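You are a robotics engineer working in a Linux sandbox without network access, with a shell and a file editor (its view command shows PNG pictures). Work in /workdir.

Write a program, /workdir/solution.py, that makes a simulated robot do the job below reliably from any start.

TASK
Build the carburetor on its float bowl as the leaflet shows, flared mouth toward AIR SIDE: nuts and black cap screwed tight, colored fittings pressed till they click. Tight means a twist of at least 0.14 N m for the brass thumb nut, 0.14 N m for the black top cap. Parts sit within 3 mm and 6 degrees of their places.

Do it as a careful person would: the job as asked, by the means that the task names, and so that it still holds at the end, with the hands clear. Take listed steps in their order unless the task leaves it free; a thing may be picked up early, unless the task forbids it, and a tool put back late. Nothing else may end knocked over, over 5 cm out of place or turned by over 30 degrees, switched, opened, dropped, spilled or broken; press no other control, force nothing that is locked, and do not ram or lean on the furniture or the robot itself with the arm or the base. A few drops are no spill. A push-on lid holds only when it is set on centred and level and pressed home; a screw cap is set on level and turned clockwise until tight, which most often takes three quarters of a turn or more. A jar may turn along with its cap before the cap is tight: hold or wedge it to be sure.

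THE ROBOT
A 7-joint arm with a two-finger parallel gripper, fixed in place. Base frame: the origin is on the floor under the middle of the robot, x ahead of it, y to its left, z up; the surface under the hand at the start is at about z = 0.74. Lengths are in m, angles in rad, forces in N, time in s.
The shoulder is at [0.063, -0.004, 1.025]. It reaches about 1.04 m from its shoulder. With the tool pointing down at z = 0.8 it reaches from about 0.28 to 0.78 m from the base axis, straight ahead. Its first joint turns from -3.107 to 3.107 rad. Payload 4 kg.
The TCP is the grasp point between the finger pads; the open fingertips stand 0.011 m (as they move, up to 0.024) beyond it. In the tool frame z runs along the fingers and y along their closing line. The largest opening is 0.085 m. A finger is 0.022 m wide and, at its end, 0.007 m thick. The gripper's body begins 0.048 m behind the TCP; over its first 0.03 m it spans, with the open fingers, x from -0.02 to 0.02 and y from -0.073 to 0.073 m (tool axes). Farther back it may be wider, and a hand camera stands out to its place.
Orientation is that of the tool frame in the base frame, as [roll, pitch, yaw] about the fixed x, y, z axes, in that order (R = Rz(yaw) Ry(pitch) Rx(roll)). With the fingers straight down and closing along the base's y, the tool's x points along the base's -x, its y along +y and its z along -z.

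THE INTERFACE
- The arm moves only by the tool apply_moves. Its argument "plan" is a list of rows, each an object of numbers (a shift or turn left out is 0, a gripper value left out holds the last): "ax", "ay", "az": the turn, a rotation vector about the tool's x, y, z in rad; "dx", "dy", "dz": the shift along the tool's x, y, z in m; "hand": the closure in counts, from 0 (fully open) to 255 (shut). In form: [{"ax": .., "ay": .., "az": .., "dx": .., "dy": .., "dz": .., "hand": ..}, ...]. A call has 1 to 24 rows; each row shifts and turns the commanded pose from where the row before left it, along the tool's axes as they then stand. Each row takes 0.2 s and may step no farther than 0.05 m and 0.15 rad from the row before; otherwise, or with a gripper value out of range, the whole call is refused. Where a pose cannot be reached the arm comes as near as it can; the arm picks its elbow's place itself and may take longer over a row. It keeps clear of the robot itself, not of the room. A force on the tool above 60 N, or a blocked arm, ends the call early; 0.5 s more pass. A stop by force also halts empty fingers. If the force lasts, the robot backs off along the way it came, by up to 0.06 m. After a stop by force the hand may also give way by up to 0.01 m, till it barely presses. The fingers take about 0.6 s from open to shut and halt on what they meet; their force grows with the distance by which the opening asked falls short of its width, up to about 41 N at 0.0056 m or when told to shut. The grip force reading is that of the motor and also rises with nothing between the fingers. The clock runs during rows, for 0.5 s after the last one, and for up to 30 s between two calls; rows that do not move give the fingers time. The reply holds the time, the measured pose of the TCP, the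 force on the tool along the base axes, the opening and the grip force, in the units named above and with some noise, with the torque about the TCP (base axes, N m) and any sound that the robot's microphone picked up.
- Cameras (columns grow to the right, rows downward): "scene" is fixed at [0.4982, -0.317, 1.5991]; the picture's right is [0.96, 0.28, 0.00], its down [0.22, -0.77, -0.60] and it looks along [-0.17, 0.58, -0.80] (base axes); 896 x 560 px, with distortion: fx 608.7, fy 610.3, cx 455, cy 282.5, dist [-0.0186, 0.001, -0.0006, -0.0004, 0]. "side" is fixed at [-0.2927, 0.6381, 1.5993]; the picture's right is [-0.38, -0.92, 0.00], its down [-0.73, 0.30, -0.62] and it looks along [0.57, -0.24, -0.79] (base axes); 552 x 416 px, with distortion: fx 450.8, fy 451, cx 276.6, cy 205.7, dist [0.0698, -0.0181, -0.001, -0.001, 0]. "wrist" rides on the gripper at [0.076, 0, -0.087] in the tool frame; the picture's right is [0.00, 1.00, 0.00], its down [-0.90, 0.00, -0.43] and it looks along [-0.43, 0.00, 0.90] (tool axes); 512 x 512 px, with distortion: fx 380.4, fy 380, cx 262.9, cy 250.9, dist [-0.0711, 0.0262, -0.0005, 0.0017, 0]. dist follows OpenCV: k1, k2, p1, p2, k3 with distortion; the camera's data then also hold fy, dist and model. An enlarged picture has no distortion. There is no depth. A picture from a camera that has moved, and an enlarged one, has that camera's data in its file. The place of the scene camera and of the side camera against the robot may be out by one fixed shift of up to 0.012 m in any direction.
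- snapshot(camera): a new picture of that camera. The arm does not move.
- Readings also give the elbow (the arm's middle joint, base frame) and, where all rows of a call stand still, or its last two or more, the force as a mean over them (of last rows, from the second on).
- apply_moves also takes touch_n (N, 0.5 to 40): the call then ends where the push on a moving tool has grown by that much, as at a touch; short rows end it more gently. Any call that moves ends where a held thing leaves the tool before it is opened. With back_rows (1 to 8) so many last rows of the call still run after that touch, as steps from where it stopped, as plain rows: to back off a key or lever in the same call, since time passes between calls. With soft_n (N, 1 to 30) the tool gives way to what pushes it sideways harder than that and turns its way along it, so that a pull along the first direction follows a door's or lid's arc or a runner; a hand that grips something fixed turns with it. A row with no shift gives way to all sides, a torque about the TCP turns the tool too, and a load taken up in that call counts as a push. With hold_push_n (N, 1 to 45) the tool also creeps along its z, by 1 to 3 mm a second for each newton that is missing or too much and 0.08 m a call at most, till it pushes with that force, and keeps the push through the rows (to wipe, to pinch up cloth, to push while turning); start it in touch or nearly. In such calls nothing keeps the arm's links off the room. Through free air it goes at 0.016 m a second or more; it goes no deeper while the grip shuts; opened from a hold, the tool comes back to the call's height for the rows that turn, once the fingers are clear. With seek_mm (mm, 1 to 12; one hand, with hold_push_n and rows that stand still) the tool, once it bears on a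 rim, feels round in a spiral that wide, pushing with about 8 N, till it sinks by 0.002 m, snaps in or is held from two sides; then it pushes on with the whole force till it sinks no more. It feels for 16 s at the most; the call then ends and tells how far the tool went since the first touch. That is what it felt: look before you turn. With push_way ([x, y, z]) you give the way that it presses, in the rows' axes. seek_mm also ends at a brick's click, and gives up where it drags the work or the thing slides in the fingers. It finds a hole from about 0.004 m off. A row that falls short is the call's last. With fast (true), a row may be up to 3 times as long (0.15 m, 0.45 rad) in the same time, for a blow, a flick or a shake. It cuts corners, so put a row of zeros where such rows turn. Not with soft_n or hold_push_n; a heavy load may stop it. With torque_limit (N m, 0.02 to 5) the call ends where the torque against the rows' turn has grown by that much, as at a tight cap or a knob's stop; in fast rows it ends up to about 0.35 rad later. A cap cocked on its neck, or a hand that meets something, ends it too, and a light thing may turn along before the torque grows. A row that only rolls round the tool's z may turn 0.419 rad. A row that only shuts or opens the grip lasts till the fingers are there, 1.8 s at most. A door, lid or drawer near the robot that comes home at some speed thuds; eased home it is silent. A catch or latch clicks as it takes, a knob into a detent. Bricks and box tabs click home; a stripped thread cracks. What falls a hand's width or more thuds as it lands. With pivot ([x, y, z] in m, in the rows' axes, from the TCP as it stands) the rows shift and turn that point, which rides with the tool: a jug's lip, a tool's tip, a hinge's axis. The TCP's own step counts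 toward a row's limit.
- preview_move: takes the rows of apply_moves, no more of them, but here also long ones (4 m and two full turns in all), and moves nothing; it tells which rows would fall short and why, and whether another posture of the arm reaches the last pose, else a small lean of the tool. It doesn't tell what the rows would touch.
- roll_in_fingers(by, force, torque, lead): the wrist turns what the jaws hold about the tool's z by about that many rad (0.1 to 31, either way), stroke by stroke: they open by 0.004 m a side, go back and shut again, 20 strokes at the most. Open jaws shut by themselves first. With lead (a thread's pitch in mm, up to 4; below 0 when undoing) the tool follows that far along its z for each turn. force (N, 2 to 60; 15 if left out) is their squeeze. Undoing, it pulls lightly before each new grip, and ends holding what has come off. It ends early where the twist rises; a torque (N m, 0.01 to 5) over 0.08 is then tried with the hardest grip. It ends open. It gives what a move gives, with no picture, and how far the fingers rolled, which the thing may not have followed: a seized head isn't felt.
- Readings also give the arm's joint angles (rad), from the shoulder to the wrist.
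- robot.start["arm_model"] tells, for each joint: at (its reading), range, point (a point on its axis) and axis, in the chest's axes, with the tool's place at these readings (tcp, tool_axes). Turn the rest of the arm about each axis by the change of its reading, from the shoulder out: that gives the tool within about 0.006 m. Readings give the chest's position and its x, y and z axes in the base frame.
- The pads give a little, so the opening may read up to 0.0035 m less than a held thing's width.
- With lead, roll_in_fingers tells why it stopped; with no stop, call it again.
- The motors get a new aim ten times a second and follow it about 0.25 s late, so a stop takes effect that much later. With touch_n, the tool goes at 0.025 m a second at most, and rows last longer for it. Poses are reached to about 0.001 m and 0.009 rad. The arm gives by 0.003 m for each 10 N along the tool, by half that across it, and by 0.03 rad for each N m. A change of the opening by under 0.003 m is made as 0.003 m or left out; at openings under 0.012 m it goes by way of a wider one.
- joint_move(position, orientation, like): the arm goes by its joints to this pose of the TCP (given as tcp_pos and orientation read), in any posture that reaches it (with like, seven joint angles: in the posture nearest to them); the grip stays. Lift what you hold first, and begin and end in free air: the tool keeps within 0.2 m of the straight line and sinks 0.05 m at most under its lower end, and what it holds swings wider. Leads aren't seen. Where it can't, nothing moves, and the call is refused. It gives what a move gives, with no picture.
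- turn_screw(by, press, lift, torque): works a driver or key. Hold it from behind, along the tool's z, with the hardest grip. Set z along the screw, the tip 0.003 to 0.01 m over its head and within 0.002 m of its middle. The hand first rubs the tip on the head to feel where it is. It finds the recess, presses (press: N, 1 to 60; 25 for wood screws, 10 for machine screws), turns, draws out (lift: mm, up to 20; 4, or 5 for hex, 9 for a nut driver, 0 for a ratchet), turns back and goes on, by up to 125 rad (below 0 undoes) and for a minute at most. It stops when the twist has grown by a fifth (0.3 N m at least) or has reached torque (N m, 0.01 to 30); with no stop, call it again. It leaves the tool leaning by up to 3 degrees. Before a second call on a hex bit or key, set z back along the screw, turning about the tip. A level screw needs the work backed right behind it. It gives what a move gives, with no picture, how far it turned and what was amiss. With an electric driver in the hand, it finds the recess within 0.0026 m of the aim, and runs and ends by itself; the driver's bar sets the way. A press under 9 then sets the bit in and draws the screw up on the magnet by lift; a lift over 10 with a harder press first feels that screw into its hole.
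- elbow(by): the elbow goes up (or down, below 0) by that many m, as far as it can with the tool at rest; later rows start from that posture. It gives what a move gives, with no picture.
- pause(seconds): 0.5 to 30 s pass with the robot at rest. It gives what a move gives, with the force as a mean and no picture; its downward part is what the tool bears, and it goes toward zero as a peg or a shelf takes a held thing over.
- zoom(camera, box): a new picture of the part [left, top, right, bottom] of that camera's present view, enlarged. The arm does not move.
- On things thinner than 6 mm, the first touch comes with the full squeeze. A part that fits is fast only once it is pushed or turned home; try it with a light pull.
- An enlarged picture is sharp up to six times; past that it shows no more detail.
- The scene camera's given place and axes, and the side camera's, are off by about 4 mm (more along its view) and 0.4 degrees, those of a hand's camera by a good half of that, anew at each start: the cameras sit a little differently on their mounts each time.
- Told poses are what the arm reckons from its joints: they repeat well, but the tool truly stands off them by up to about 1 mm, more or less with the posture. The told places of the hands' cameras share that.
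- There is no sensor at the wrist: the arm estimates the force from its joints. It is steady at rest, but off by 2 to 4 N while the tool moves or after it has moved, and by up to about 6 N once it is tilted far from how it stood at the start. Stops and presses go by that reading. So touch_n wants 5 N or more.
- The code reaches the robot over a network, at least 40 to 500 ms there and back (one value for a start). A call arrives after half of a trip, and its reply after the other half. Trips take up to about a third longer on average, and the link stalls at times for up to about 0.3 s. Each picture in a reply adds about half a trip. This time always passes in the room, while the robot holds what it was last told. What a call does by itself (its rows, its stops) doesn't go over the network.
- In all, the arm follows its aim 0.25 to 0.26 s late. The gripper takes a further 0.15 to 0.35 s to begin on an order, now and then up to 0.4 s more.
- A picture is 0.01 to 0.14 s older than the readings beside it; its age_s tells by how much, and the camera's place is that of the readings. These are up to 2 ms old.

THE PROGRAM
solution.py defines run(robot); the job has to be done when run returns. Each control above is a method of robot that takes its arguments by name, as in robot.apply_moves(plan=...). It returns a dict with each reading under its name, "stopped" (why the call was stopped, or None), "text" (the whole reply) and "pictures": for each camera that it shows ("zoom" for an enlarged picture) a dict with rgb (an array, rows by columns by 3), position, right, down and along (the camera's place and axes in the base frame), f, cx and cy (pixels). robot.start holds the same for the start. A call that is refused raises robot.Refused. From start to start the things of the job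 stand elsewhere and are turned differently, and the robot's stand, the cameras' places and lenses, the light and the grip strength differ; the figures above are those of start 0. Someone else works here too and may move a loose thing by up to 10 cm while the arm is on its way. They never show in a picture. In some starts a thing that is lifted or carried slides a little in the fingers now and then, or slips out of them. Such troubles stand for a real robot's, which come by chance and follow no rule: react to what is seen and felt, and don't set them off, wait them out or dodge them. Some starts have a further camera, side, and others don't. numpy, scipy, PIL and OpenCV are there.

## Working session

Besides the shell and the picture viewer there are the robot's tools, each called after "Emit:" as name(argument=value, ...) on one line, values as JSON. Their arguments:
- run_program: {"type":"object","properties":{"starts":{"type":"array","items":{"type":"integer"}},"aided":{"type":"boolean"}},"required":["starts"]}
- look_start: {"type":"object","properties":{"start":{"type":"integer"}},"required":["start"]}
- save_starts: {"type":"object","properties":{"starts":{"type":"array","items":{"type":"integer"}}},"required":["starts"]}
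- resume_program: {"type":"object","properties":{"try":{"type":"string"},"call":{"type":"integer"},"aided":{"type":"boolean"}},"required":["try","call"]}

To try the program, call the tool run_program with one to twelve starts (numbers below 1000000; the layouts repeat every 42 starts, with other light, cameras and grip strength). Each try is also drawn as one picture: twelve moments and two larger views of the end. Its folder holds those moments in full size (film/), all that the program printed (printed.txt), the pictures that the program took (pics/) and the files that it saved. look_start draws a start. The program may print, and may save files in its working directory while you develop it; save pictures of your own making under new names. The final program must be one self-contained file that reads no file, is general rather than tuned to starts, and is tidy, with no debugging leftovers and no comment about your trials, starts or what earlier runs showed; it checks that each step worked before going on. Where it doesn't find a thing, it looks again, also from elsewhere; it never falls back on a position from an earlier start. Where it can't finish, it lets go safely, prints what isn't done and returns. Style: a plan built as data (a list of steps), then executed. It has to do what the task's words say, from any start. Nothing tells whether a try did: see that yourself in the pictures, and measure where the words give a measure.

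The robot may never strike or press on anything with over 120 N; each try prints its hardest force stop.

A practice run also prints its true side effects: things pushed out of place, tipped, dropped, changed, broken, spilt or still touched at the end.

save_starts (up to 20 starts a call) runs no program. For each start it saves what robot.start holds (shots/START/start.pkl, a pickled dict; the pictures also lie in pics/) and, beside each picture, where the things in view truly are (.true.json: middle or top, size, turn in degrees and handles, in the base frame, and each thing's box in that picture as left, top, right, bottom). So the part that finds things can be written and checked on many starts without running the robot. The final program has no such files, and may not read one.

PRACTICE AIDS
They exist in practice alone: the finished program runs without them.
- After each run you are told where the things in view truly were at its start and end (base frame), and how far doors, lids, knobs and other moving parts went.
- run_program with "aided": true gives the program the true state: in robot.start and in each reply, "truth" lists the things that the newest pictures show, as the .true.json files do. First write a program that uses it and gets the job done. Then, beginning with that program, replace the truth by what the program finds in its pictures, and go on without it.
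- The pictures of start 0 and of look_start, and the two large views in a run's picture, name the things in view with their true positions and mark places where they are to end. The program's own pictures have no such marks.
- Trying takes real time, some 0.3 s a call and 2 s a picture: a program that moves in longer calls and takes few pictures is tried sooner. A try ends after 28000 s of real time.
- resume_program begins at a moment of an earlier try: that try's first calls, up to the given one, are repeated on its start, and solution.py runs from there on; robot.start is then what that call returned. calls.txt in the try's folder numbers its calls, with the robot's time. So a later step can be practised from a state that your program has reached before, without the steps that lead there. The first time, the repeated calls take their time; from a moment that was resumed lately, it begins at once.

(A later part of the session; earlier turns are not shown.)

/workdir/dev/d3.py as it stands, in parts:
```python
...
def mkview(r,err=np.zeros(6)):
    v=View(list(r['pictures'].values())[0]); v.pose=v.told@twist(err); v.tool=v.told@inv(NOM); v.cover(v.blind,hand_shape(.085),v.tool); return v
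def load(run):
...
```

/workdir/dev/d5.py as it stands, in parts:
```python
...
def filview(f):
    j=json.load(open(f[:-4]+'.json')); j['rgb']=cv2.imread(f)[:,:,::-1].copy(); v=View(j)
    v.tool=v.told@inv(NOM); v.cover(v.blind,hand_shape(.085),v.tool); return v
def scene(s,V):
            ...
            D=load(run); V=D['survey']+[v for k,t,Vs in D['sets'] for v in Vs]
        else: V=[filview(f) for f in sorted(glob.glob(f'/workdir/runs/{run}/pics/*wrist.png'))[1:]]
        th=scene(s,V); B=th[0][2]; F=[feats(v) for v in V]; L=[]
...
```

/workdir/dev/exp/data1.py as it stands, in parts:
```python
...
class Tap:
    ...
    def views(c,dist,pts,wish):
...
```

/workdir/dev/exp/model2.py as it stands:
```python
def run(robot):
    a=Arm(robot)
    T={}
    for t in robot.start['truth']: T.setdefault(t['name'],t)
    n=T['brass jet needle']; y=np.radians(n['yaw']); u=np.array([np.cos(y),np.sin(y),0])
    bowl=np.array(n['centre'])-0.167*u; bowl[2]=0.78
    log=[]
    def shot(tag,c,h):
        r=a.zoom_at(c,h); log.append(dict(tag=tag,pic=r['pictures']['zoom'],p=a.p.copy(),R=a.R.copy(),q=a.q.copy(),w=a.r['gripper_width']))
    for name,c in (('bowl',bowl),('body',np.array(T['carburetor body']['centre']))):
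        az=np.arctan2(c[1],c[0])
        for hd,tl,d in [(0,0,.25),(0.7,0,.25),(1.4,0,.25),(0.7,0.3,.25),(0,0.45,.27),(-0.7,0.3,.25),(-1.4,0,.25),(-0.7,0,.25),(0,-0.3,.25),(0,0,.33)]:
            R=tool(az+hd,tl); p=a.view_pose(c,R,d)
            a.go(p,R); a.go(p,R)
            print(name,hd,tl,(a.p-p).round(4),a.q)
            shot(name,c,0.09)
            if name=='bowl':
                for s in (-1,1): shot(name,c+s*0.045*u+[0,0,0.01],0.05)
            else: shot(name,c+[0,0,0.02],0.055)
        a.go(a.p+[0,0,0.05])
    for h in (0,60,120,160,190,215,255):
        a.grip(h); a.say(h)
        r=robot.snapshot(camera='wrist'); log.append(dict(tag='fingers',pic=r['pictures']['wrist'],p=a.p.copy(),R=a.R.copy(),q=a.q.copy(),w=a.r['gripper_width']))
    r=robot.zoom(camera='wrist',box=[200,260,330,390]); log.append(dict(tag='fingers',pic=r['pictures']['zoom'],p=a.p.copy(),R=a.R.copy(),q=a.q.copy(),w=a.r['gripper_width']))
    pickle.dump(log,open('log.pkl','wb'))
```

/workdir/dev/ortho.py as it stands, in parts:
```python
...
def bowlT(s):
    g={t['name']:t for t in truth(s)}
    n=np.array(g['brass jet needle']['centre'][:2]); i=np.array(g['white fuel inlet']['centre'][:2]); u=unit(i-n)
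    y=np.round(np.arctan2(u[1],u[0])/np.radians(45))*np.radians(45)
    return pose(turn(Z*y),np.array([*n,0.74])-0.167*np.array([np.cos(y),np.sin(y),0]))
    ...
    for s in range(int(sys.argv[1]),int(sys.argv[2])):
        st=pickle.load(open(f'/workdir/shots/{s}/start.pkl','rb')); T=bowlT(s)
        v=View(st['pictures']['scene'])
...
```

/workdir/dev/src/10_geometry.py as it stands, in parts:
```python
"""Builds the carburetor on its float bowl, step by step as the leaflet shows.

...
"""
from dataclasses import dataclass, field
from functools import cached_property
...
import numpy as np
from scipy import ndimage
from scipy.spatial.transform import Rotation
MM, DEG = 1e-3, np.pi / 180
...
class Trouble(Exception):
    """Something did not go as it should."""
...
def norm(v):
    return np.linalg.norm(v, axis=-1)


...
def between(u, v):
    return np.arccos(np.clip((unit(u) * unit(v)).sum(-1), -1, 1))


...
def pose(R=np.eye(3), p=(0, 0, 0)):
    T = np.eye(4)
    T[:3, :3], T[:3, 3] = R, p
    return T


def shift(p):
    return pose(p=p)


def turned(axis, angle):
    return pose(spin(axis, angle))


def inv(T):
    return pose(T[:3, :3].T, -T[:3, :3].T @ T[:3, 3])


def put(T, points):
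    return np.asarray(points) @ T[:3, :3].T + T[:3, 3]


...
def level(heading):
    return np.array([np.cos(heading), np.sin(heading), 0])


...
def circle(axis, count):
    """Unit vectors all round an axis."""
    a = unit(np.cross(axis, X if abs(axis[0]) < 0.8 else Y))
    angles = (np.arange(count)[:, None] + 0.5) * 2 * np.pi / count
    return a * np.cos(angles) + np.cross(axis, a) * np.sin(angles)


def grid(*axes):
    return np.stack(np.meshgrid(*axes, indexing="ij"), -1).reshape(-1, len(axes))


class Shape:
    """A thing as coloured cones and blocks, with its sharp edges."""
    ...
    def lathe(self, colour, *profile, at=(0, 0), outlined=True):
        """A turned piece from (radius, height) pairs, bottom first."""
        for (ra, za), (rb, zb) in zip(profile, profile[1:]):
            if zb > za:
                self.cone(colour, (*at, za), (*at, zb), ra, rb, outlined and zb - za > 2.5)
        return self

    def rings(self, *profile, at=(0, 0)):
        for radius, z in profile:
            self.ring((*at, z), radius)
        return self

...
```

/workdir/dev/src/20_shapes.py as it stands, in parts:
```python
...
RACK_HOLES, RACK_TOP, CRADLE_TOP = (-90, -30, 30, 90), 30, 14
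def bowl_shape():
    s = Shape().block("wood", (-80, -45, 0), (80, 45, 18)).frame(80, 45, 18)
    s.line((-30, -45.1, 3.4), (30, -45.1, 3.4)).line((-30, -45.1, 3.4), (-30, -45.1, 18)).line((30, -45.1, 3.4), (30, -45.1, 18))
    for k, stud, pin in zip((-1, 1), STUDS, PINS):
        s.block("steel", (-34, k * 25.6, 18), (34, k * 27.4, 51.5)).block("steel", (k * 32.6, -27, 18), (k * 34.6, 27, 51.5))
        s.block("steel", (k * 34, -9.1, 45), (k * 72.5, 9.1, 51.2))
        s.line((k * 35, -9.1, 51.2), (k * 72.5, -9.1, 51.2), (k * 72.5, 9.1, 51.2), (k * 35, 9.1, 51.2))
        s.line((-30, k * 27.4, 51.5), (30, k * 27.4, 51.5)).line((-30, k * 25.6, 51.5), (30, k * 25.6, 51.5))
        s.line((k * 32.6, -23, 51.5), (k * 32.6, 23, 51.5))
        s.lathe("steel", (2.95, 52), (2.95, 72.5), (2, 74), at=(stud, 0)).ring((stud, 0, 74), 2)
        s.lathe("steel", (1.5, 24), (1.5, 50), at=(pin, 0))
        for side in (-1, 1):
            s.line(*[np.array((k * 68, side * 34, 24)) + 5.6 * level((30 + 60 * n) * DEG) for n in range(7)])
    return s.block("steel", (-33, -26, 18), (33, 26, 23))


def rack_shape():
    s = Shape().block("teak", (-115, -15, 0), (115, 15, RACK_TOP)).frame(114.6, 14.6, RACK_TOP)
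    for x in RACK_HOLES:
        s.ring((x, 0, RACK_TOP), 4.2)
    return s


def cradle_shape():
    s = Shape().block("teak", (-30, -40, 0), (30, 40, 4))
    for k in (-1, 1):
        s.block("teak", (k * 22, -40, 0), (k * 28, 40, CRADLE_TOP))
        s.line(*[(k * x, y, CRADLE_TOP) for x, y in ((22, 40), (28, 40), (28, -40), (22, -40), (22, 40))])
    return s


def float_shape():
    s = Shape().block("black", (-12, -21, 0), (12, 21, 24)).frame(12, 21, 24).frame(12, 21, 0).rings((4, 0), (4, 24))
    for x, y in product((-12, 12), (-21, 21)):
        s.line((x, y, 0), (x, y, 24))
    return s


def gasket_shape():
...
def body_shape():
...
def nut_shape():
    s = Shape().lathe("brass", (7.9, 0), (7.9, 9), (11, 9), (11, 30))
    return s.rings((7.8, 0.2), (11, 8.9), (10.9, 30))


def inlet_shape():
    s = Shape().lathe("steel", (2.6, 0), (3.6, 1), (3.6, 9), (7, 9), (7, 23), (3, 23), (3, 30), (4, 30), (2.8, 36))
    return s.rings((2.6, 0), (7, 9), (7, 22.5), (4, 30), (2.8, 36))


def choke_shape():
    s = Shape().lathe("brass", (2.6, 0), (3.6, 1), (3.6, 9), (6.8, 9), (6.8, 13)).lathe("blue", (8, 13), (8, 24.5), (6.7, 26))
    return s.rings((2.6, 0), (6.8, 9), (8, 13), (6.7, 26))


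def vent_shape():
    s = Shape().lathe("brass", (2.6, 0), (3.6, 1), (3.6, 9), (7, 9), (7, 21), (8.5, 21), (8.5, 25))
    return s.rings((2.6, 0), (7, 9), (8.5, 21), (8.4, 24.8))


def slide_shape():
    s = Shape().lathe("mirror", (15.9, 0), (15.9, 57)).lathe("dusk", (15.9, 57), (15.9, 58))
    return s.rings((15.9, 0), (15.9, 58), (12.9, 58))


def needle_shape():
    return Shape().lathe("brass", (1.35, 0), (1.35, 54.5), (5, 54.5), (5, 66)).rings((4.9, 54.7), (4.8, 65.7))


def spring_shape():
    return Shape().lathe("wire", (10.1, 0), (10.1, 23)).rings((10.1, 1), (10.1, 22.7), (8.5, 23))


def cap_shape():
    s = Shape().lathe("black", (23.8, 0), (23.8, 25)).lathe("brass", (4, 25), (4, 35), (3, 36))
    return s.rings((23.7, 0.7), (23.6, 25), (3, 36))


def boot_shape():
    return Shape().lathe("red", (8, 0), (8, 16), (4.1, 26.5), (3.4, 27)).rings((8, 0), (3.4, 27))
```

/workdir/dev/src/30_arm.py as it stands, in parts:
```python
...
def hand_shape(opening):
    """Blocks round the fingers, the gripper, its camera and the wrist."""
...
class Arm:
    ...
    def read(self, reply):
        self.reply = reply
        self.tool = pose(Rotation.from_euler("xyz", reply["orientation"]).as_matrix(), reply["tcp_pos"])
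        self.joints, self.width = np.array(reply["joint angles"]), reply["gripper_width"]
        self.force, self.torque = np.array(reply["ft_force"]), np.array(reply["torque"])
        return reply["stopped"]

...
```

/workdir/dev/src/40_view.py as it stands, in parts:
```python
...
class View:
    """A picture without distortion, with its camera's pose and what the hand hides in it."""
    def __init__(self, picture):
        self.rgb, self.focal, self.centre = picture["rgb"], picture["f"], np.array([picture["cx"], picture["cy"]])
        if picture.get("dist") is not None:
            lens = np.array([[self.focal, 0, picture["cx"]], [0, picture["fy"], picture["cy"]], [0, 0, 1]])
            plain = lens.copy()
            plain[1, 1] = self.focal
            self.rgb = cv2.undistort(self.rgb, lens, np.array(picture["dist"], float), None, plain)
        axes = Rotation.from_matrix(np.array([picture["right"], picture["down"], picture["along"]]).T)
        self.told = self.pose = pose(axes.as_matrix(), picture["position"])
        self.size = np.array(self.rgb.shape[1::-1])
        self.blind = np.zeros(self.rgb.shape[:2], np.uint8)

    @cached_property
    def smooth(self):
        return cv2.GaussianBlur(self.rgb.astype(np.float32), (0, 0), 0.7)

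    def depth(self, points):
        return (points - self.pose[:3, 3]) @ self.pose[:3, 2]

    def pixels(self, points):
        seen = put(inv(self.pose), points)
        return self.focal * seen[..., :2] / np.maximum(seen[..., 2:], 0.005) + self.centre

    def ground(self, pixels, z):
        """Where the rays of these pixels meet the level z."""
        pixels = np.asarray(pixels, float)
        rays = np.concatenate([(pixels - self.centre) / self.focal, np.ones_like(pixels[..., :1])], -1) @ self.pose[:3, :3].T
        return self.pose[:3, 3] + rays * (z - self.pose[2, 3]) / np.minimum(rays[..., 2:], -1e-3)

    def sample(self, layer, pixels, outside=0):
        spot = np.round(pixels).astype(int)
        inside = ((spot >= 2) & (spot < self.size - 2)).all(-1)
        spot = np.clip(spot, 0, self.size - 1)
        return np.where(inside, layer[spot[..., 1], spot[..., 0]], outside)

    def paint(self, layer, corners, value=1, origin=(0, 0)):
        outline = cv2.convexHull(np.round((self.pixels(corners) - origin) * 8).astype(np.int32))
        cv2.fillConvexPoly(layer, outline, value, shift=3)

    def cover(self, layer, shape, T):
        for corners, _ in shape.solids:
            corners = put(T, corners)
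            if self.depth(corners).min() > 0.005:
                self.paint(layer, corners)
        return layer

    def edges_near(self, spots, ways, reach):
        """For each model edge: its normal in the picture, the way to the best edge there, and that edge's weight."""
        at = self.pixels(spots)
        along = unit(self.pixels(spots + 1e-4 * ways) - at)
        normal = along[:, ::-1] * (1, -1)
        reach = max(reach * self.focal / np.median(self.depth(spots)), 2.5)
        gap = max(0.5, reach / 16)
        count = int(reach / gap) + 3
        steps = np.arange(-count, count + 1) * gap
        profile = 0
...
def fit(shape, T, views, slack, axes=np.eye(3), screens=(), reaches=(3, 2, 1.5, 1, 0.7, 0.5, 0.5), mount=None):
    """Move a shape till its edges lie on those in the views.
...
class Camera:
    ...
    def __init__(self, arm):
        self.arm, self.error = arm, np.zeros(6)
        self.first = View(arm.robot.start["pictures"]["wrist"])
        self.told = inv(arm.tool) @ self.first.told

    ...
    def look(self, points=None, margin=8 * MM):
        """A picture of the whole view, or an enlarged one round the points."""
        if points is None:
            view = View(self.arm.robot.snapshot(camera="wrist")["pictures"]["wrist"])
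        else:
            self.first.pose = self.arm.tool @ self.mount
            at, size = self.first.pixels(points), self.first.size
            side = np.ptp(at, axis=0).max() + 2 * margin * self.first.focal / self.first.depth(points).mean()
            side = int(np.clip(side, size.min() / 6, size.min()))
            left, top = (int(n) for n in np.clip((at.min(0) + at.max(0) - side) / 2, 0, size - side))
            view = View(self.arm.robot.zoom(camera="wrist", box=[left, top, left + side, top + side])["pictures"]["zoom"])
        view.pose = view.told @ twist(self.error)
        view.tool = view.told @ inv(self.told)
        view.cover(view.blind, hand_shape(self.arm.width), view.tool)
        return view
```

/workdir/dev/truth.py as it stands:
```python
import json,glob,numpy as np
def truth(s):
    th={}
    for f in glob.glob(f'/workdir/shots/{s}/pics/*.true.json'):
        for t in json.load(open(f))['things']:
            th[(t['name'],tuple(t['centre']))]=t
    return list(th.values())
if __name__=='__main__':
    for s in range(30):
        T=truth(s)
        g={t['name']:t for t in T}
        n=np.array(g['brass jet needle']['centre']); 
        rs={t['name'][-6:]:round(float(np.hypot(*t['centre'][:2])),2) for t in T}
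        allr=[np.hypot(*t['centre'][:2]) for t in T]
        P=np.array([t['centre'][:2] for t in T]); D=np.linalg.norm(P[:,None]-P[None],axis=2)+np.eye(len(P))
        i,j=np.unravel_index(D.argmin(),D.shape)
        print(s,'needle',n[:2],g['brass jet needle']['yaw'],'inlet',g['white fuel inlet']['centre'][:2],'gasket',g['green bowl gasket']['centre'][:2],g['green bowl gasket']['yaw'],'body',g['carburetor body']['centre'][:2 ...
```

View /workdir/dev/a.png

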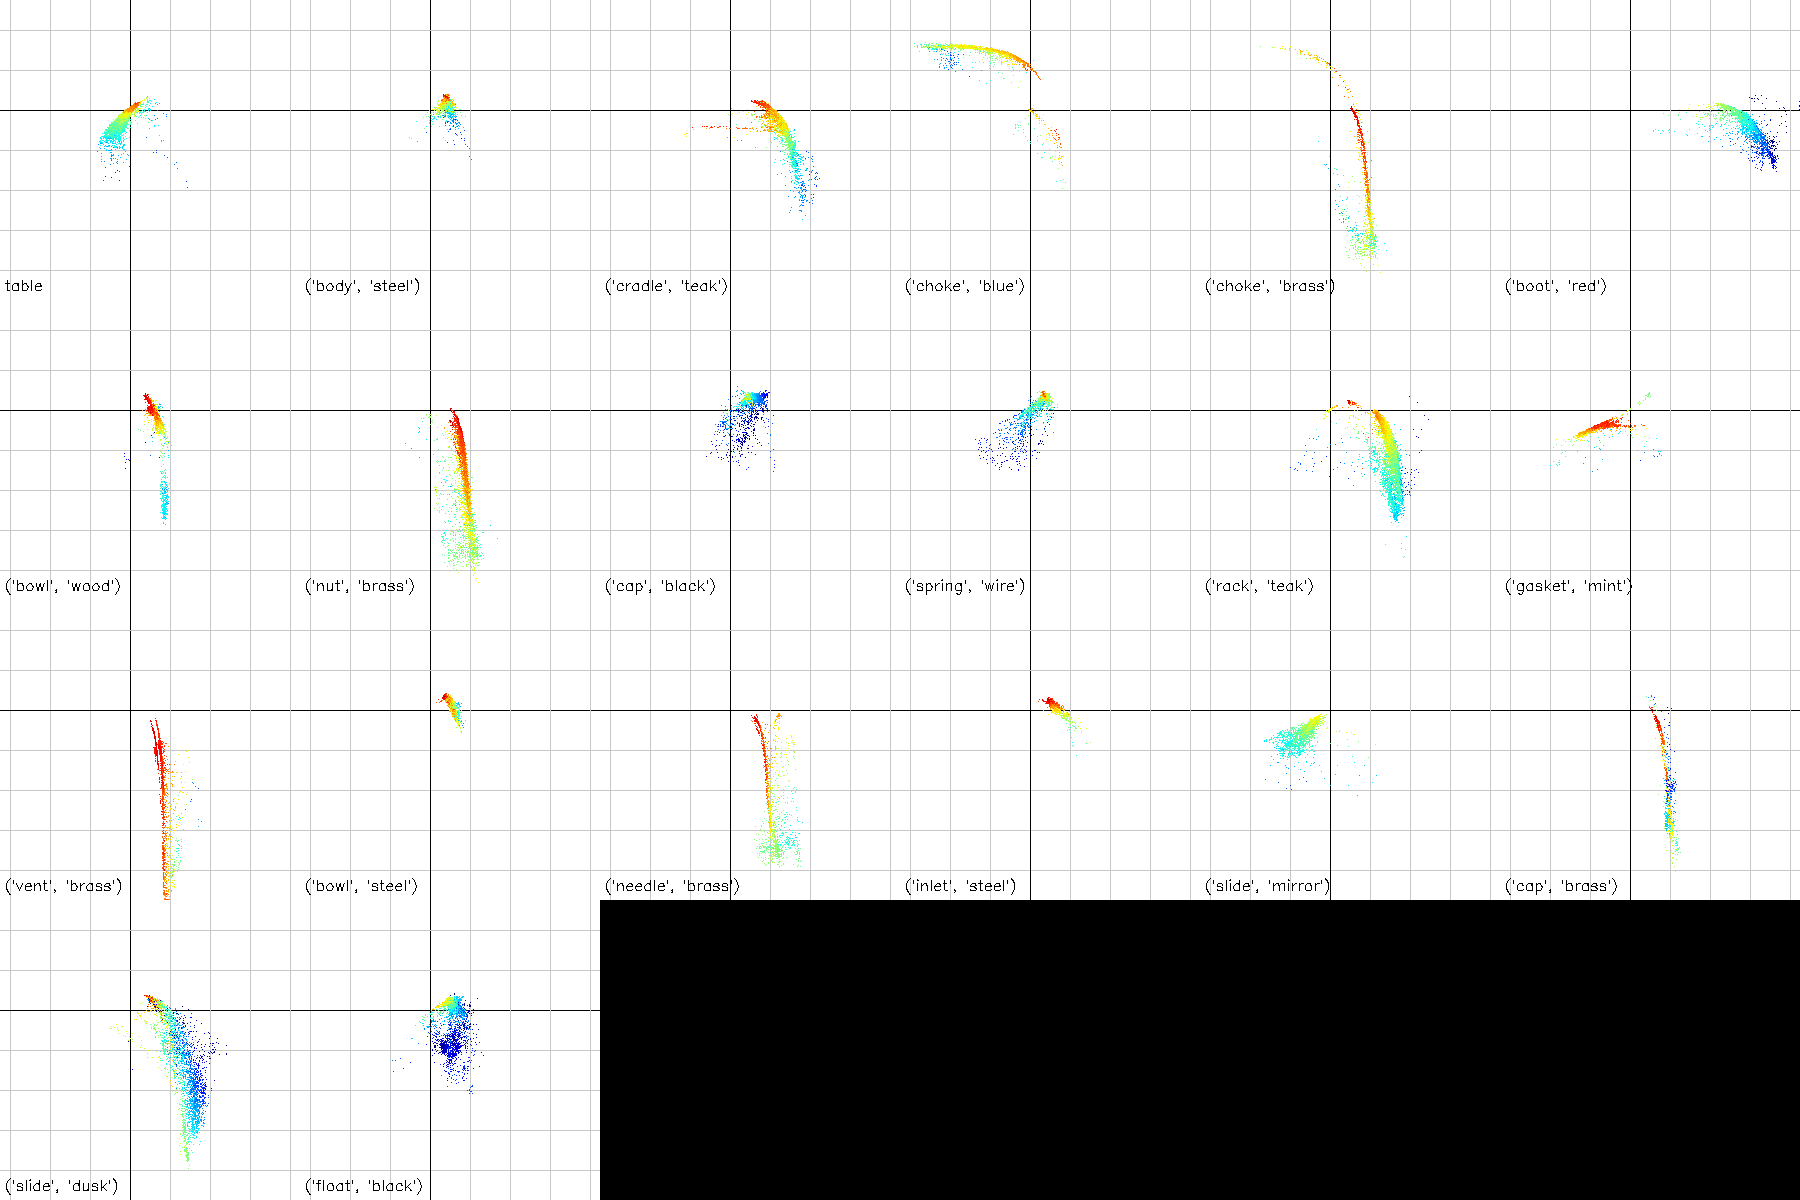

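```bash
cd /workdir/dev/src && python3 - <<'E'
p='20_shapes.py'; s=open(p).read()
s=s.replace('''    return Shape().lathe("wire", (10.1, 0), (10.1, 23)).rings((10.1, 1), (10.1, 22.7), (8.5, 23))''','''    s = Shape()
    for x, y, _ in 9 * circle(Z, 24):
        s.lathe("wire", (1.1, 0), (1.1, 23), at=(x, y), outlined=False)
    return s.lathe("air", (10.1, 0), (10.1, 22)).rings((10.1, 1), (10.1, 22.7), (8.5, 23))''')
open(p,'w').write(s)
p='40_view.py'; s=open(p).read()
s=s.replace('''        self.blind = np.zeros(self.rgb.shape[:2], np.uint8)

''','''        self.blind, self.tone = np.zeros(self.rgb.shape[:2], np.uint8), np.zeros(3)

''')
s=s.replace('''    def depth(self, points):''','''    @cached_property
    def tint(self):
        """Redness, blueness and lightness of each pixel."""
        red, green, blue = np.log(self.smooth + 10).transpose(2, 0, 1)
        return np.dstack([red - green, blue - green, green])

    @cached_property
    def colours(self):
        """Which pixels can be of which colour, judged against the table's tone."""
        red, blue, light = (self.tint - self.tone).transpose(2, 0, 1)
        mint = (red - 0.3 * light < -0.3) & (blue < 0.1)
        table = (red < 0.1) & (blue < 0.2) & ~mint
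        return {"table": table, "mint": mint, "blue": blue > 0.3, "red": (red > 0.95) & (blue > -0.75),
                "teak": (red < 1.05) & (red + 0.15 * np.minimum(blue, 0) > 0.46),
                "brass": (red > 0.15) & (red + 0.1 * blue < 0.48) & (blue + 0.3 * (0.5 - light) < -0.05) & (light > -1.1),
                "wood": (red > 0.24) & (red < 0.5) & (blue < 0.08) & (light > -1.1),
                "steel": (red > 0.08) & (red < 0.36) & (blue > -0.15) & (blue < 0.3) & (light > -1),
                "black": (red > 0.08) & (red < 0.55) & (blue + 0.5 * light > -1.7) & (blue < 0.3) & (light < -0.05)
                & ((blue > -0.1) | (light < -1)),
                "wire": (red > 0.06) & (red < 0.33) & (blue > -0.05) & (blue < 0.3),
                "dusk": red > 0.12}

    def patch(self, point, radius, count):
        """The part of the picture within radius of a point, count pixels across."""
        part, at = copy(self), self.pixels(point)
        for cached in ("smooth", "tint", "colours"):
            part.__dict__.pop(cached, None)
        scale = count / (2 * radius * self.focal / self.depth(point))
        warp = np.c_[scale * np.eye(2), count / 2 - scale * at]
        rgb = cv2.GaussianBlur(self.rgb, (0, 0), 0.35 / scale) if scale < 0.6 else self.rgb
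        part.rgb = cv2.warpAffine(rgb, warp, (count, count), borderMode=cv2.BORDER_REPLICATE)
        part.blind = cv2.warpAffine(self.blind, warp, (count, count), flags=cv2.INTER_NEAREST, borderValue=1)
        part.focal, part.centre, part.size = scale * self.focal, warp @ (*self.centre, 1), np.array([count, count])
        return part

    def depth(self, points):''')
s=s.replace('''        self.size = np.array(self.rgb.shape[1::-1])
        self.blind, self.tone = np.zeros(self.rgb.shape[:2], np.uint8), np.zeros(3)
''','''        self.size = np.array(self.rgb.shape[1::-1])
        self.blind, self.tone = np.zeros(self.rgb.shape[:2], np.uint8), np.zeros(3)
        if picture.get("dist") is not None:
            self.blind[~self.rgb.any(2) & ~np.pad(np.ones(self.size[::-1] - 40, bool), 20)] = 1
''')
s=s.replace('''    def paint(self, layer, corners, value=1, origin=(0, 0)):
        outline = cv2.convexHull(np.round((self.pixels(corners) - origin) * 8).astype(np.int32))
        cv2.fillConvexPoly(layer, outline, value, shift=3)

    def cover(self, layer, shape, T):
        for corners, _ in shape.solids:
            corners = put(T, corners)
            if self.depth(corners).min() > 0.005:
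                self.paint(layer, corners)
        return layer
''','''    def draw(self, shape, T):
        """The shape's picture, as the number of each pixel's colour in shape.colours (0: not there)."""
        layer = np.zeros(self.blind.shape, np.uint8)
        seen = put(inv(self.pose) @ T, shape.corners)
        at = np.round(8 * (self.focal * seen[:, :2] / np.maximum(seen[:, 2:], 0.005) + self.centre)).astype(np.int32)
        for piece, number in sorted(shape.pieces, key=lambda entry: -seen[entry[0], 2].min()):
            if seen[piece, 2].min() > 0.005:
                cv2.fillConvexPoly(layer, cv2.convexHull(at[piece]), number, shift=3)
        return layer
''')
s=s.replace("view.cover(view.blind, hand_shape(self.arm.width), view.tool)","view.blind |= view.draw(hand_shape(self.arm.width), view.tool) > 0\n        view.tone = self.tone")
s=s.replace("self.arm, self.error = arm, np.zeros(6)","self.arm, self.error, self.tone = arm, np.zeros(6), np.zeros(3)")
open(p,'w').write(s)
p='10_geometry.py'; s=open(p).read()
s=s.replace("from dataclasses","from copy import copy\nfrom dataclasses")
s=s.replace('''    @cached_property
    def middle(self):''','''    @cached_property
    def colours(self):
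        return list(dict.fromkeys(colour for _, colour in self.solids))

    @cached_property
    def pieces(self):
        """For each piece that shows: its rows in corners, and the number of its colour."""
        ends = np.cumsum([len(corners) for corners, _ in self.solids])
        return [(slice(end - len(corners), end), 1 + self.colours.index(colour))
                for end, (corners, colour) in zip(ends, self.solids) if colour != "air"]

    @cached_property
    def middle(self):''')
open(p,'w').write(s)
E
cat > 25_kinds.py <<'E'


@dataclass
class Grip:
    """Where the fingers can take a part: its width there and the heights at which the fingertips may cross its axis."""
    width: float
    heights: tuple
    across: np.ndarray = None
    final: bool = True


@dataclass(eq=False)
class Kind:
    """A sort of thing. sides: how often it looks the same in a turn about its axis (0: round)."""
    name: str
    shape: Shape
    colour: str
    sides: int = 0
    tilts: tuple = ((0, 0),)
    grips: tuple = ()
    peg: float = 0
    holes: tuple = ()
    reversible: bool = False

    @cached_property
    def rests(self):
        """Its poses at rest on a level top, with its middle over the origin."""
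        rests = []
        for about_x, about_y in self.tilts:
            T = turned(Y, about_y * DEG) @ turned(X, about_x * DEG)
            rests.append(shift(-np.r_[put(T, self.shape.middle)[:2], put(T, self.shape.corners)[:, 2].min()]) @ T)
        return rests


@dataclass(eq=False)
class Thing:
    kind: Kind
    pose: np.ndarray
    score: float = 0
    loose: bool = True

    @property
    def middle(self):
        return put(self.pose, self.kind.shape.middle)

    @property
    def corners(self):
        return put(self.pose, self.kind.shape.corners)


UPRIGHT, LYING, UPENDED = (0, 0), (0, 90), (0, 180)
BOWL = Kind("float bowl", bowl_shape(), "wood", 2)
RACK = Kind("rack", rack_shape(), "teak", 2)
CRADLE = Kind("cradle", cradle_shape(), "teak", 2)
FLOAT = Kind("float", float_shape(), "black", 2, (UPRIGHT, LYING, (90, 0)),
             (Grip(24, (14, 12, 16), X), Grip(42, (14, 12, 16), Y)), reversible=True)
GASKET = Kind("gasket", gasket_shape(), "mint", 2, (UPRIGHT,), (Grip(56, (-2, 1), Y),), reversible=True)
BODY = Kind("carburetor body", body_shape(), "steel", 1, (UPRIGHT,), (Grip(41, (52, 57, 62)),))
NUT = Kind("thumb nut", nut_shape(), "brass", 0, (UPRIGHT, LYING, UPENDED), (Grip(22, (15, 12, 18)),))
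INLET = Kind("white fuel inlet", inlet_shape(), "steel", 0, (LYING,), (Grip(14, (14, 17)),), 9, (3, 1))
CHOKE = Kind("blue choke plunger", choke_shape(), "blue", 0, ((0, 92), UPENDED), (Grip(16, (15, 18)),), 9, (1,))
VENT = Kind("yellow vent cap", vent_shape(), "brass", 0, ((0, 96), UPENDED), (Grip(17, (15, 18)),), 9, (2, 1))
SLIDE = Kind("throttle slide", slide_shape(), "dusk", 0, (UPRIGHT, LYING), (Grip(32, (47, 40, 30)),))
NEEDLE = Kind("jet needle", needle_shape(), "brass", 0, ((0, 86),), (Grip(10, (56, 53)),), 25, (0,))
SPRING = Kind("slide spring", spring_shape(), "wire", 0, (UPRIGHT, LYING), (Grip(20, (13, 10)),), reversible=True)
CAP = Kind("black top cap", cap_shape(), "black", 0, (UPRIGHT, LYING), (Grip(48, (12, 9)),))
BOOT = Kind("red cable boot", boot_shape(), "red", 0, (UPRIGHT, LYING), (Grip(16, (5, 9, 3)),))
E
cat > 50_scene.py <<'E'


# ---------------------------------------------------------- what stands where

def grown(mask, pixels):
    size = 2 * max(int(round(pixels)), 1) + 1
    return cv2.dilate(mask.astype(np.uint8), cv2.getStructuringElement(cv2.MORPH_ELLIPSE, (size, size))) > 0


def explained(view, things):
    """The pixels that show these things or the hand."""
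    known = view.blind > 0
    for thing in things:
        shape, depth = thing.kind.shape, view.depth(thing.middle)
        if depth > 0.03 and (abs(view.pixels(thing.middle) - view.size / 2) < view.size / 2 + 2 * shape.reach * view.focal / depth).all():
            layer = view.draw(shape, thing.pose)
            known |= grown(layer > 0, 3 * MM * view.focal / depth) & np.any(
                [view.colours[colour] for colour in shape.colours if colour in view.colours], axis=0)
            if not any(colour in ("teak", "wood") for colour in shape.colours) and thing.loose:
                known |= grown(layer > 0, 2 * MM * view.focal / depth)
    return known


class Outline:
    """Compares a kind's coloured outline with one spot of a picture."""

    def __init__(self, view, kind, point, play, others):
        self.shape = kind.shape
        radius = 1.15 * self.shape.reach + play
        count = int(np.clip(2 * radius / (0.8 * MM), 64, 160))
        self.view, self.pixel = view.patch(point, radius, count), 2 * radius / count
        self.play = max(int(play / self.pixel), 1)
        self.free = ~explained(self.view, others)
        self.masks = {number + 1: self.view.colours[colour] & self.free
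                      for number, colour in enumerate(self.shape.colours) if colour in self.view.colours}

    def match(self, T):
        """How well it matches at best near this pose (0 to 1), the share of it in sight, and the pixel of its middle."""
        def overlap(mask, stencil):
            inner = stencil[self.play:-self.play, self.play:-self.play]
            return cv2.matchTemplate(mask.astype(np.float32), inner.astype(np.float32), cv2.TM_CCORR)

        layer = self.view.draw(self.shape, T)
        inside = np.isin(layer, list(self.masks))
        rim = grown(inside, max(4 * MM, 0.15 * self.shape.reach) / self.pixel) & (layer == 0)
        hit = sum(overlap(mask, layer == number) for number, mask in self.masks.items())
        sight, whole = overlap(self.free, inside), inside.sum() + 1
        score = hit / (0.7 * sight + 0.3 * whole + overlap(np.any(list(self.masks.values()), axis=0), rim))
        row, column = np.unravel_index(score.argmax(), score.shape)
        return score[row, column], sight[row, column] / whole, self.view.pixels(put(T, self.shape.middle)) + (column, row) - self.play

    def settle(self, T):
        """The score and the pose of the best match, with the thing shifted on its level."""
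        score, _, pixel = self.match(T)
        middle = put(T, self.shape.middle)
        return score, shift(self.view.ground(pixel, middle[2]) - middle) @ T


def swung(T, shape, angle):
    """The pose turned about the upright through the shape's middle."""
    middle = put(T, shape.middle)
    return shift(middle) @ turned(Z, angle) @ shift(-middle) @ T


class Scene:
    """The table, the things known on it, and points on whatever else stands there."""

    def __init__(self):
        self.table, self.things = 0.74, []
        self.top, self.clutter = np.zeros((0, 3)), np.zeros((0, 3))

    def the(self, kind):
        return next((thing for thing in self.things if thing.kind is kind), None)

    def others(self, thing):
        return [other for other in self.things if other is not thing]

    def hole(self, number):
        rack = self.the(RACK)
        return put(rack.pose, np.array([RACK_HOLES[number], 0, RACK_TOP]) * MM)

    def on_table(self, points, margin=0.0):
        planes = ConvexHull(self.top[:, :2]).equations
        return (points[..., :2] @ planes[:, :2].T + planes[:, 2]).max(-1) < -margin

    def find_table(self, views):
        """Take the green cells of the table's level for its top; gives the top's tone in these views."""
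        cells = grid(np.arange(-1.2, 1.2, 0.02), np.arange(-1.2, 1.2, 0.02), [self.table])
        green, tints = np.zeros(len(cells), bool), []
        for view in views:
            at = view.pixels(cells)
            tint = np.stack([view.sample(view.tint[..., k], at) for k in range(3)], 1)
            here = (tint[:, 0] < -0.05) & (tint[:, 1] < 0) & (tint[:, 2] > 3.8) & (view.sample(view.blind, at, 1) == 0)
            green |= here
            tints.append(tint[here])
        patches, count = ndimage.label(ndimage.binary_opening(green.reshape(120, 120)))
        if count == 0:
            raise Trouble("no table is in sight")
        self.top = cells[patches.ravel() == 1 + np.bincount(patches.ravel())[1:].argmax()]
        return np.median(np.vstack(tints), axis=0)

    def seeds(self, view, kind, others):
        """Pixels amid blobs of the kind's colour that lie on the table, the likeliest first."""
        known = explained(view, others)
        mask = view.colours[kind.colour] & ~known
        pixel = view.depth(view.ground(view.size / 2, self.table)) / view.focal
        own = 1 + kind.shape.colours.index(kind.colour)
        sample = view.patch(view.ground(view.size / 2, self.table), kind.shape.reach * 1.5, 64)
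        area = (sample.draw(kind.shape, shift(view.ground(view.size / 2, self.table)) @ kind.rests[0]) == own).mean()
        area *= (3 * kind.shape.reach / pixel) ** 2
        near, wide = (2 * int(n * kind.shape.reach / pixel) + 1 for n in (0.75, 1.5))
        amount = cv2.GaussianBlur(cv2.blur(mask.astype(np.float32), (near, near)), (0, 0), near / 6) * near ** 2
        ground = cv2.blur((view.colours["table"] | known & (view.blind == 0)).astype(np.float32), (wide + 8, wide + 8))
        peaks = (amount == cv2.dilate(amount, np.ones((near, near)))) & (amount > 0.08 * area) & (ground > 0.3)
        found = np.argwhere(peaks)[np.argsort(-np.minimum(amount[peaks] / area, 0.5) - ground[peaks]), ::-1]
        return found[self.on_table(view.ground(found, self.table + kind.shape.middle[2]), -0.01)][:8]

    def poses_at(self, view, pixel, kind):
        """The rests that a thing can have with its middle at this pixel, and whether it is free to shift there."""
        poses = []
        for support in (0, CRADLE_TOP * MM) if kind is GASKET else (0,):
            for rest in kind.rests:
                middle = view.ground(pixel, self.table + support + put(rest, kind.shape.middle)[2])
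                poses.append(shift((*middle[:2], self.table + support)) @ rest)
        for number in range(len(RACK_HOLES)) if kind.peg and self.the(RACK) else ():
            T = shift(self.hole(number) - kind.peg * MM * Z)
            head = put(T, kind.shape.middle * 1.4)
            if norm(view.ground(pixel, head[2]) - head) < 20 * MM:
                poses.append(T)
        return poses

    def match_at(self, view, pixel, kind, others):
        """The best pose for each way to rest at this pixel, as things with their scores."""
        shape, found = kind.shape, []
        for T in self.poses_at(view, pixel, kind):
            racked = kind.peg and T[2, 2] > 0.99
            outline = Outline(view, kind, put(T, shape.middle), 4 * MM if racked else 4 * MM + 0.5 * shape.reach, others)
            if kind.sides == 0 and abs(T[2, 2]) > 0.99:
                score, T = outline.settle(T)
            else:
                for angles in (np.arange(0, 180 if kind.sides == 2 else 360, 15), (-8, -4, 0, 4, 8)):
                    scores = [outline.settle(swung(T, shape, angle * DEG)) for angle in angles]
                    best = np.argmax([score for score, _ in scores])
                    T = swung(T, shape, angles[best] * DEG)
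                score, T = scores[best]
            found.append(Thing(kind, T, score))
        return found

    def spot(self, kind, views, others):
        """Likely places of a thing of this kind, the best first."""
        found, tried = [], []
        seeds = [(view, pixel) for view in views for pixel in self.seeds(view, kind, others)]
        for view, pixel in sorted(seeds, key=lambda seed: norm(seed[1] - seed[0].size * (0.5, 0.4))):
            place = view.ground(pixel, self.table + kind.shape.middle[2])
            if sum(norm(place - earlier) < 0.6 * kind.shape.reach for earlier in tried) < 2:
                tried.append(place)
                found += [thing for thing in self.match_at(view, pixel, kind, others) if thing.score > 0.25]
        found = sorted(found, key=lambda thing: -thing.score)[:12]
        for thing in found:
            thing.score = self.likeness(thing, views, others)
        return sorted(found, key=lambda thing: -thing.score)

    def likeness(self, thing, views, others):
        """How well the views that show its place agree with a thing (0 to 1)."""
        total, weights = 0, 0.1
        for view in views:
            if view.depth(thing.middle) > 0.05 and (abs(view.pixels(thing.middle) / view.size - 0.5) < 0.5).all():
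                score, sight, _ = Outline(view, thing.kind, thing.middle, 3 * MM, others).match(thing.pose)
                total, weights = total + sight ** 2 * score, weights + sight ** 2
        return total / weights

    def carve(self, views):
        """Keep as clutter the space over the table that no view shows to be free."""
        cell = 10 * MM
        low, high = self.top.min(0), self.top.max(0)
        axes = np.arange(low[0], high[0], cell), np.arange(low[1], high[1], cell), self.table + np.arange(cell / 2, 0.34, cell)
        points = grid(*axes)
        left = np.flatnonzero(np.repeat(self.on_table(points[::len(axes[2])], 0.02), len(axes[2])))
        for view, doubt in views:
            free = view.colours["table"] & (view.blind == 0)
            for thing in self.things:
                free |= grown(view.draw(thing.kind.shape, thing.pose), doubt * view.focal / max(view.depth(thing.middle), 0.2))
            free = cv2.morphologyEx(free.astype(np.uint8), cv2.MORPH_CLOSE, np.ones((2, 2))) & (view.blind == 0)
            room = view.sample(cv2.distanceTransform(free, cv2.DIST_L2, 3), view.pixels(points[left]))
            left = left[room * view.depth(points[left]) / view.focal < doubt]
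        solid = np.zeros([len(axis) for axis in axes], bool)
        solid.flat[left] = True
        for k in range(1, solid.shape[2]):
            solid[..., k] &= grown(solid[..., k - 1], 1) if k % 2 else solid[..., k - 1]
        self.clutter = points[(solid & ~ndimage.binary_erosion(solid)).ravel()]
E
sed -i 's/^from scipy import ndimage/from scipy import ndimage\nfrom scipy.spatial import ConvexHull/' 10_geometry.py
cd ..; sed -i 's/v.cover(v.blind,hand_shape(.085),v.tool)/v.blind|=v.draw(hand_shape(.085),v.tool)>0/' d3.py d5.py
cat > t1.py <<'E'
from d5 import *
import time
KINDS=dict(bowl=BOWL,rack=RACK,gasket=GASKET,cradle=CRADLE,body=BODY,cap=CAP,float=FLOAT,boot=BOOT,choke=CHOKE,inlet=INLET,nut=NUT,vent=VENT,needle=NEEDLE,spring=SPRING,slide=SLIDE)
for run in sys.argv[1:]:
    s=int(run.split('start')[1])
    if run.startswith('011'): D=load(run); V=D['survey']; F=D['fixed']
    else: V=[filview(f) for f in sorted(glob.glob(f'/workdir/runs/{run}/pics/*wrist.png'))[1:]]; F=[]
    th=scene(s,V); S=Scene(); S.table=.739
    st=pickle.load(open(f'/workdir/shots/{s}/start.pkl','rb')); F+=[View(st['pictures'][c]) for c in ('scene','side')]
    for v in F: v.tone=S.find_table([v])
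    S.find_table(F); top=S.top
    tone=S.find_table(V); S.top=np.vstack([top,S.top])
    for v in V: v.tone=tone
    print(run,len(V))
    for k,K in KINDS.items():
        for n in range(2 if k in('float','nut') else 1):
            t0=time.time(); c=S.spot(K,V,S.things)
            if not c: print(k,'NONE'); continue
            t=c[0]; t.pose,m=fit(K.shape,t.pose,V,(4,4,.5,0,0,8),reaches=(4,3,2,1.5),screens=[(o.kind.shape,o.pose) for o in S.things if norm(o.middle-t.middle)<.2]); S.things.append(t)
            e=min(((t.middle-put(T,sh.middle),T) for kk,sh,T in th if kk==k),key=lambda x:norm(x[0])); ang=between(t.pose[:3,2],e[1][:3,2]) if not K.sides else between(t.pose[:3,0],e[1][:3,0])
            rival=[x.score for x in c if norm(x.middle-t.middle)>.02 ][:1]; alt=[x.score for x in c if norm(x.middle-t.middle)<.02 and between(x.pose[:3,2],t.pose[:3,2])>.5][:1]
            print(' %-7s %.2f rival %s alt %s met %.2f'%(k,t.score,np.round(rival,2),np.round(alt,2),m),np.round(e[0]*1000,1),'%.0f'%(ang/DEG),'%.1fs'%(time.time()-t0))
    t0=time.time(); S.carve([(v,6*MM) for v in V]+[(v,20*MM) for v in F]); print('carve',len(S.clutter),time.time()-t0)
    B=th[0][2]; P=put(inv(B),S.clutter); im=np.zeros((500,700,3),np.uint8)
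    for p in put(inv(B),S.top): cv2.circle(im,(int(350+p[0]*500),int(300-p[1]*500)),1,(0,70,0),-1)
    for p in P[np.argsort(P[:,2])]: cv2.circle(im,(int(350+p[0]*500),int(300-p[1]*500)),3,[int(x) for x in cv2.applyColorMap(np.uint8([[p[2]/.34*255]]),cv2.COLORMAP_JET)[0,0]],-1)
    for t in S.things:
        for p in put(inv(B)@t.pose,t.kind.shape.skin): im[int(np.clip(300-p[1]*500,0,499)),int(np.clip(350+p[0]*500,0,699))]=255
    globals().setdefault('ims',[]).append(im)
cv2.imwrite('a.png',np.hstack(ims))
E
python3 t1.py 011_start29 011_start2
```

```text
011_start29 9
 bowl    0.80 rival [0.47] alt [] met 0.80 [-1.7 -1.7 -1.4] 179 1.5s
 rack    0.75 rival [0.26] alt [] met 0.63 [-1.7 -3.3 -1.2] 180 0.4s
 gasket  0.62 rival [] alt [] met 0.92 [-1.3  1.2  0.2] 180 0.5s
 cradle  0.77 rival [0.71] alt [] met 0.45 [ 626.9 -430.1    0.5] 90 0.6s
 body    0.79 rival [0.67] alt [] met 0.67 [-1.8  1.7 -0.3] 0 1.9s
 cap     0.81 rival [0.72] alt [0.7] met 0.84 [-0.6  1.9 -0.5] 0 3.5s
 float   0.85 rival [0.81] alt [0.85] met 0.85 [-1.5  1.5 -0.1] 179 5.3s
 float   0.81 rival [0.53] alt [0.81] met 0.76 [-1.4  0.5 -0.4] 179 5.0s
 boot    0.78 rival [0.7] alt [0.71] met 0.94 [-0.5  0.7 -0.4] 1 0.3s
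 choke   0.80 rival [] alt [0.33] met 0.58 [0.4 0.8 0.2] 1 0.2s
 inlet   0.75 rival [0.63] alt [] met 0.80 [-0.1  0.4 -0.3] 0 3.2s
 nut     0.88 rival [0.83] alt [0.74] met 0.78 [-1.7  1.  -0.3] 4 1.6s
 nut     0.83 rival [0.72] alt [0.74] met 0.75 [-1.4  1.3 -0.6] 2 1.5s
 vent    0.89 rival [0.68] alt [] met 0.87 [-0.3  0.2  0.1] 0 1.5s
 needle  0.63 rival [0.32] alt [] met 0.78 [ 1.3 -0.3 -0.1] 0 2.7s
 spring  0.72 rival [0.47] alt [0.7] met 0.56 [-1.  -0.8 -2.3] 90 3.5s
 slide   0.92 rival [0.79] alt [] met 0.59 [0.5 1.  0. ] 0 2.4s
carve 14539 0.45919013023376465
011_start2 9
 bowl    0.78 rival [0.49] alt [] met 0.86 [ 0.1 -0.9 -1.5] 180 1.5s
 rack    0.76 rival [0.56] alt [] met 0.72 [ 0.1 -0.6 -1.4] 180 0.6s
 gasket  0.70 rival [] alt [] met 0.99 [-0.7  1.6 -0.1] 180 0.5s
 cradle  0.79 rival [0.72] alt [] met 0.35 [736.2 147.3   0.5] 84 0.8s
 body    0.83 rival [0.61] alt [] met 0.79 [-0.7  1.4 -0.4] 0 1.9s
 cap     0.84 rival [0.76] alt [0.71] met 0.84 [-0.7  0.9 -0.8] 0 4.5s
 float   0.88 rival [0.87] alt [0.88] met 0.94 [-0.7  1.2 -0.3] 180 6.5s
 float   0.87 rival [0.55] alt [0.87] met 0.93 [-1.3  1.5 -0.2] 0 6.7s
 boot    0.81 rival [0.68] alt [0.72] met 0.80 [-1.6  0.7 -0. ] 1 0.4s
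 choke   0.78 rival [] alt [0.35] met 0.67 [-1.   1.2 -0.2] 2 0.3s
 inlet   0.76 rival [0.61] alt [] met 0.65 [ 0.9  2.5 -0.4] 0 3.2s
 nut     0.91 rival [0.9] alt [] met 0.81 [-1.3  1.4 -0.7] 0 2.6s
 nut     0.90 rival [0.73] alt [0.75] met 0.78 [-1.4  0.4 -0.4] 1 2.5s
 vent    0.88 rival [0.69] alt [] met 0.91 [ 0.1  1.4 -0.2] 0 2.3s
 needle  0.68 rival [0.51] alt [] met 0.58 [ 1.8  2.1 -0.4] 0 3.7s
 spring  0.81 rival [0.54] alt [0.76] met 0.78 [ 0.9  1.7 -0.5] 0 3.5s
 slide   0.92 rival [0.81] alt [0.35] met 0.56 [ 0.6  1.4 -0.1] 0 3.4s
carve 21291 0.469496488571167
```

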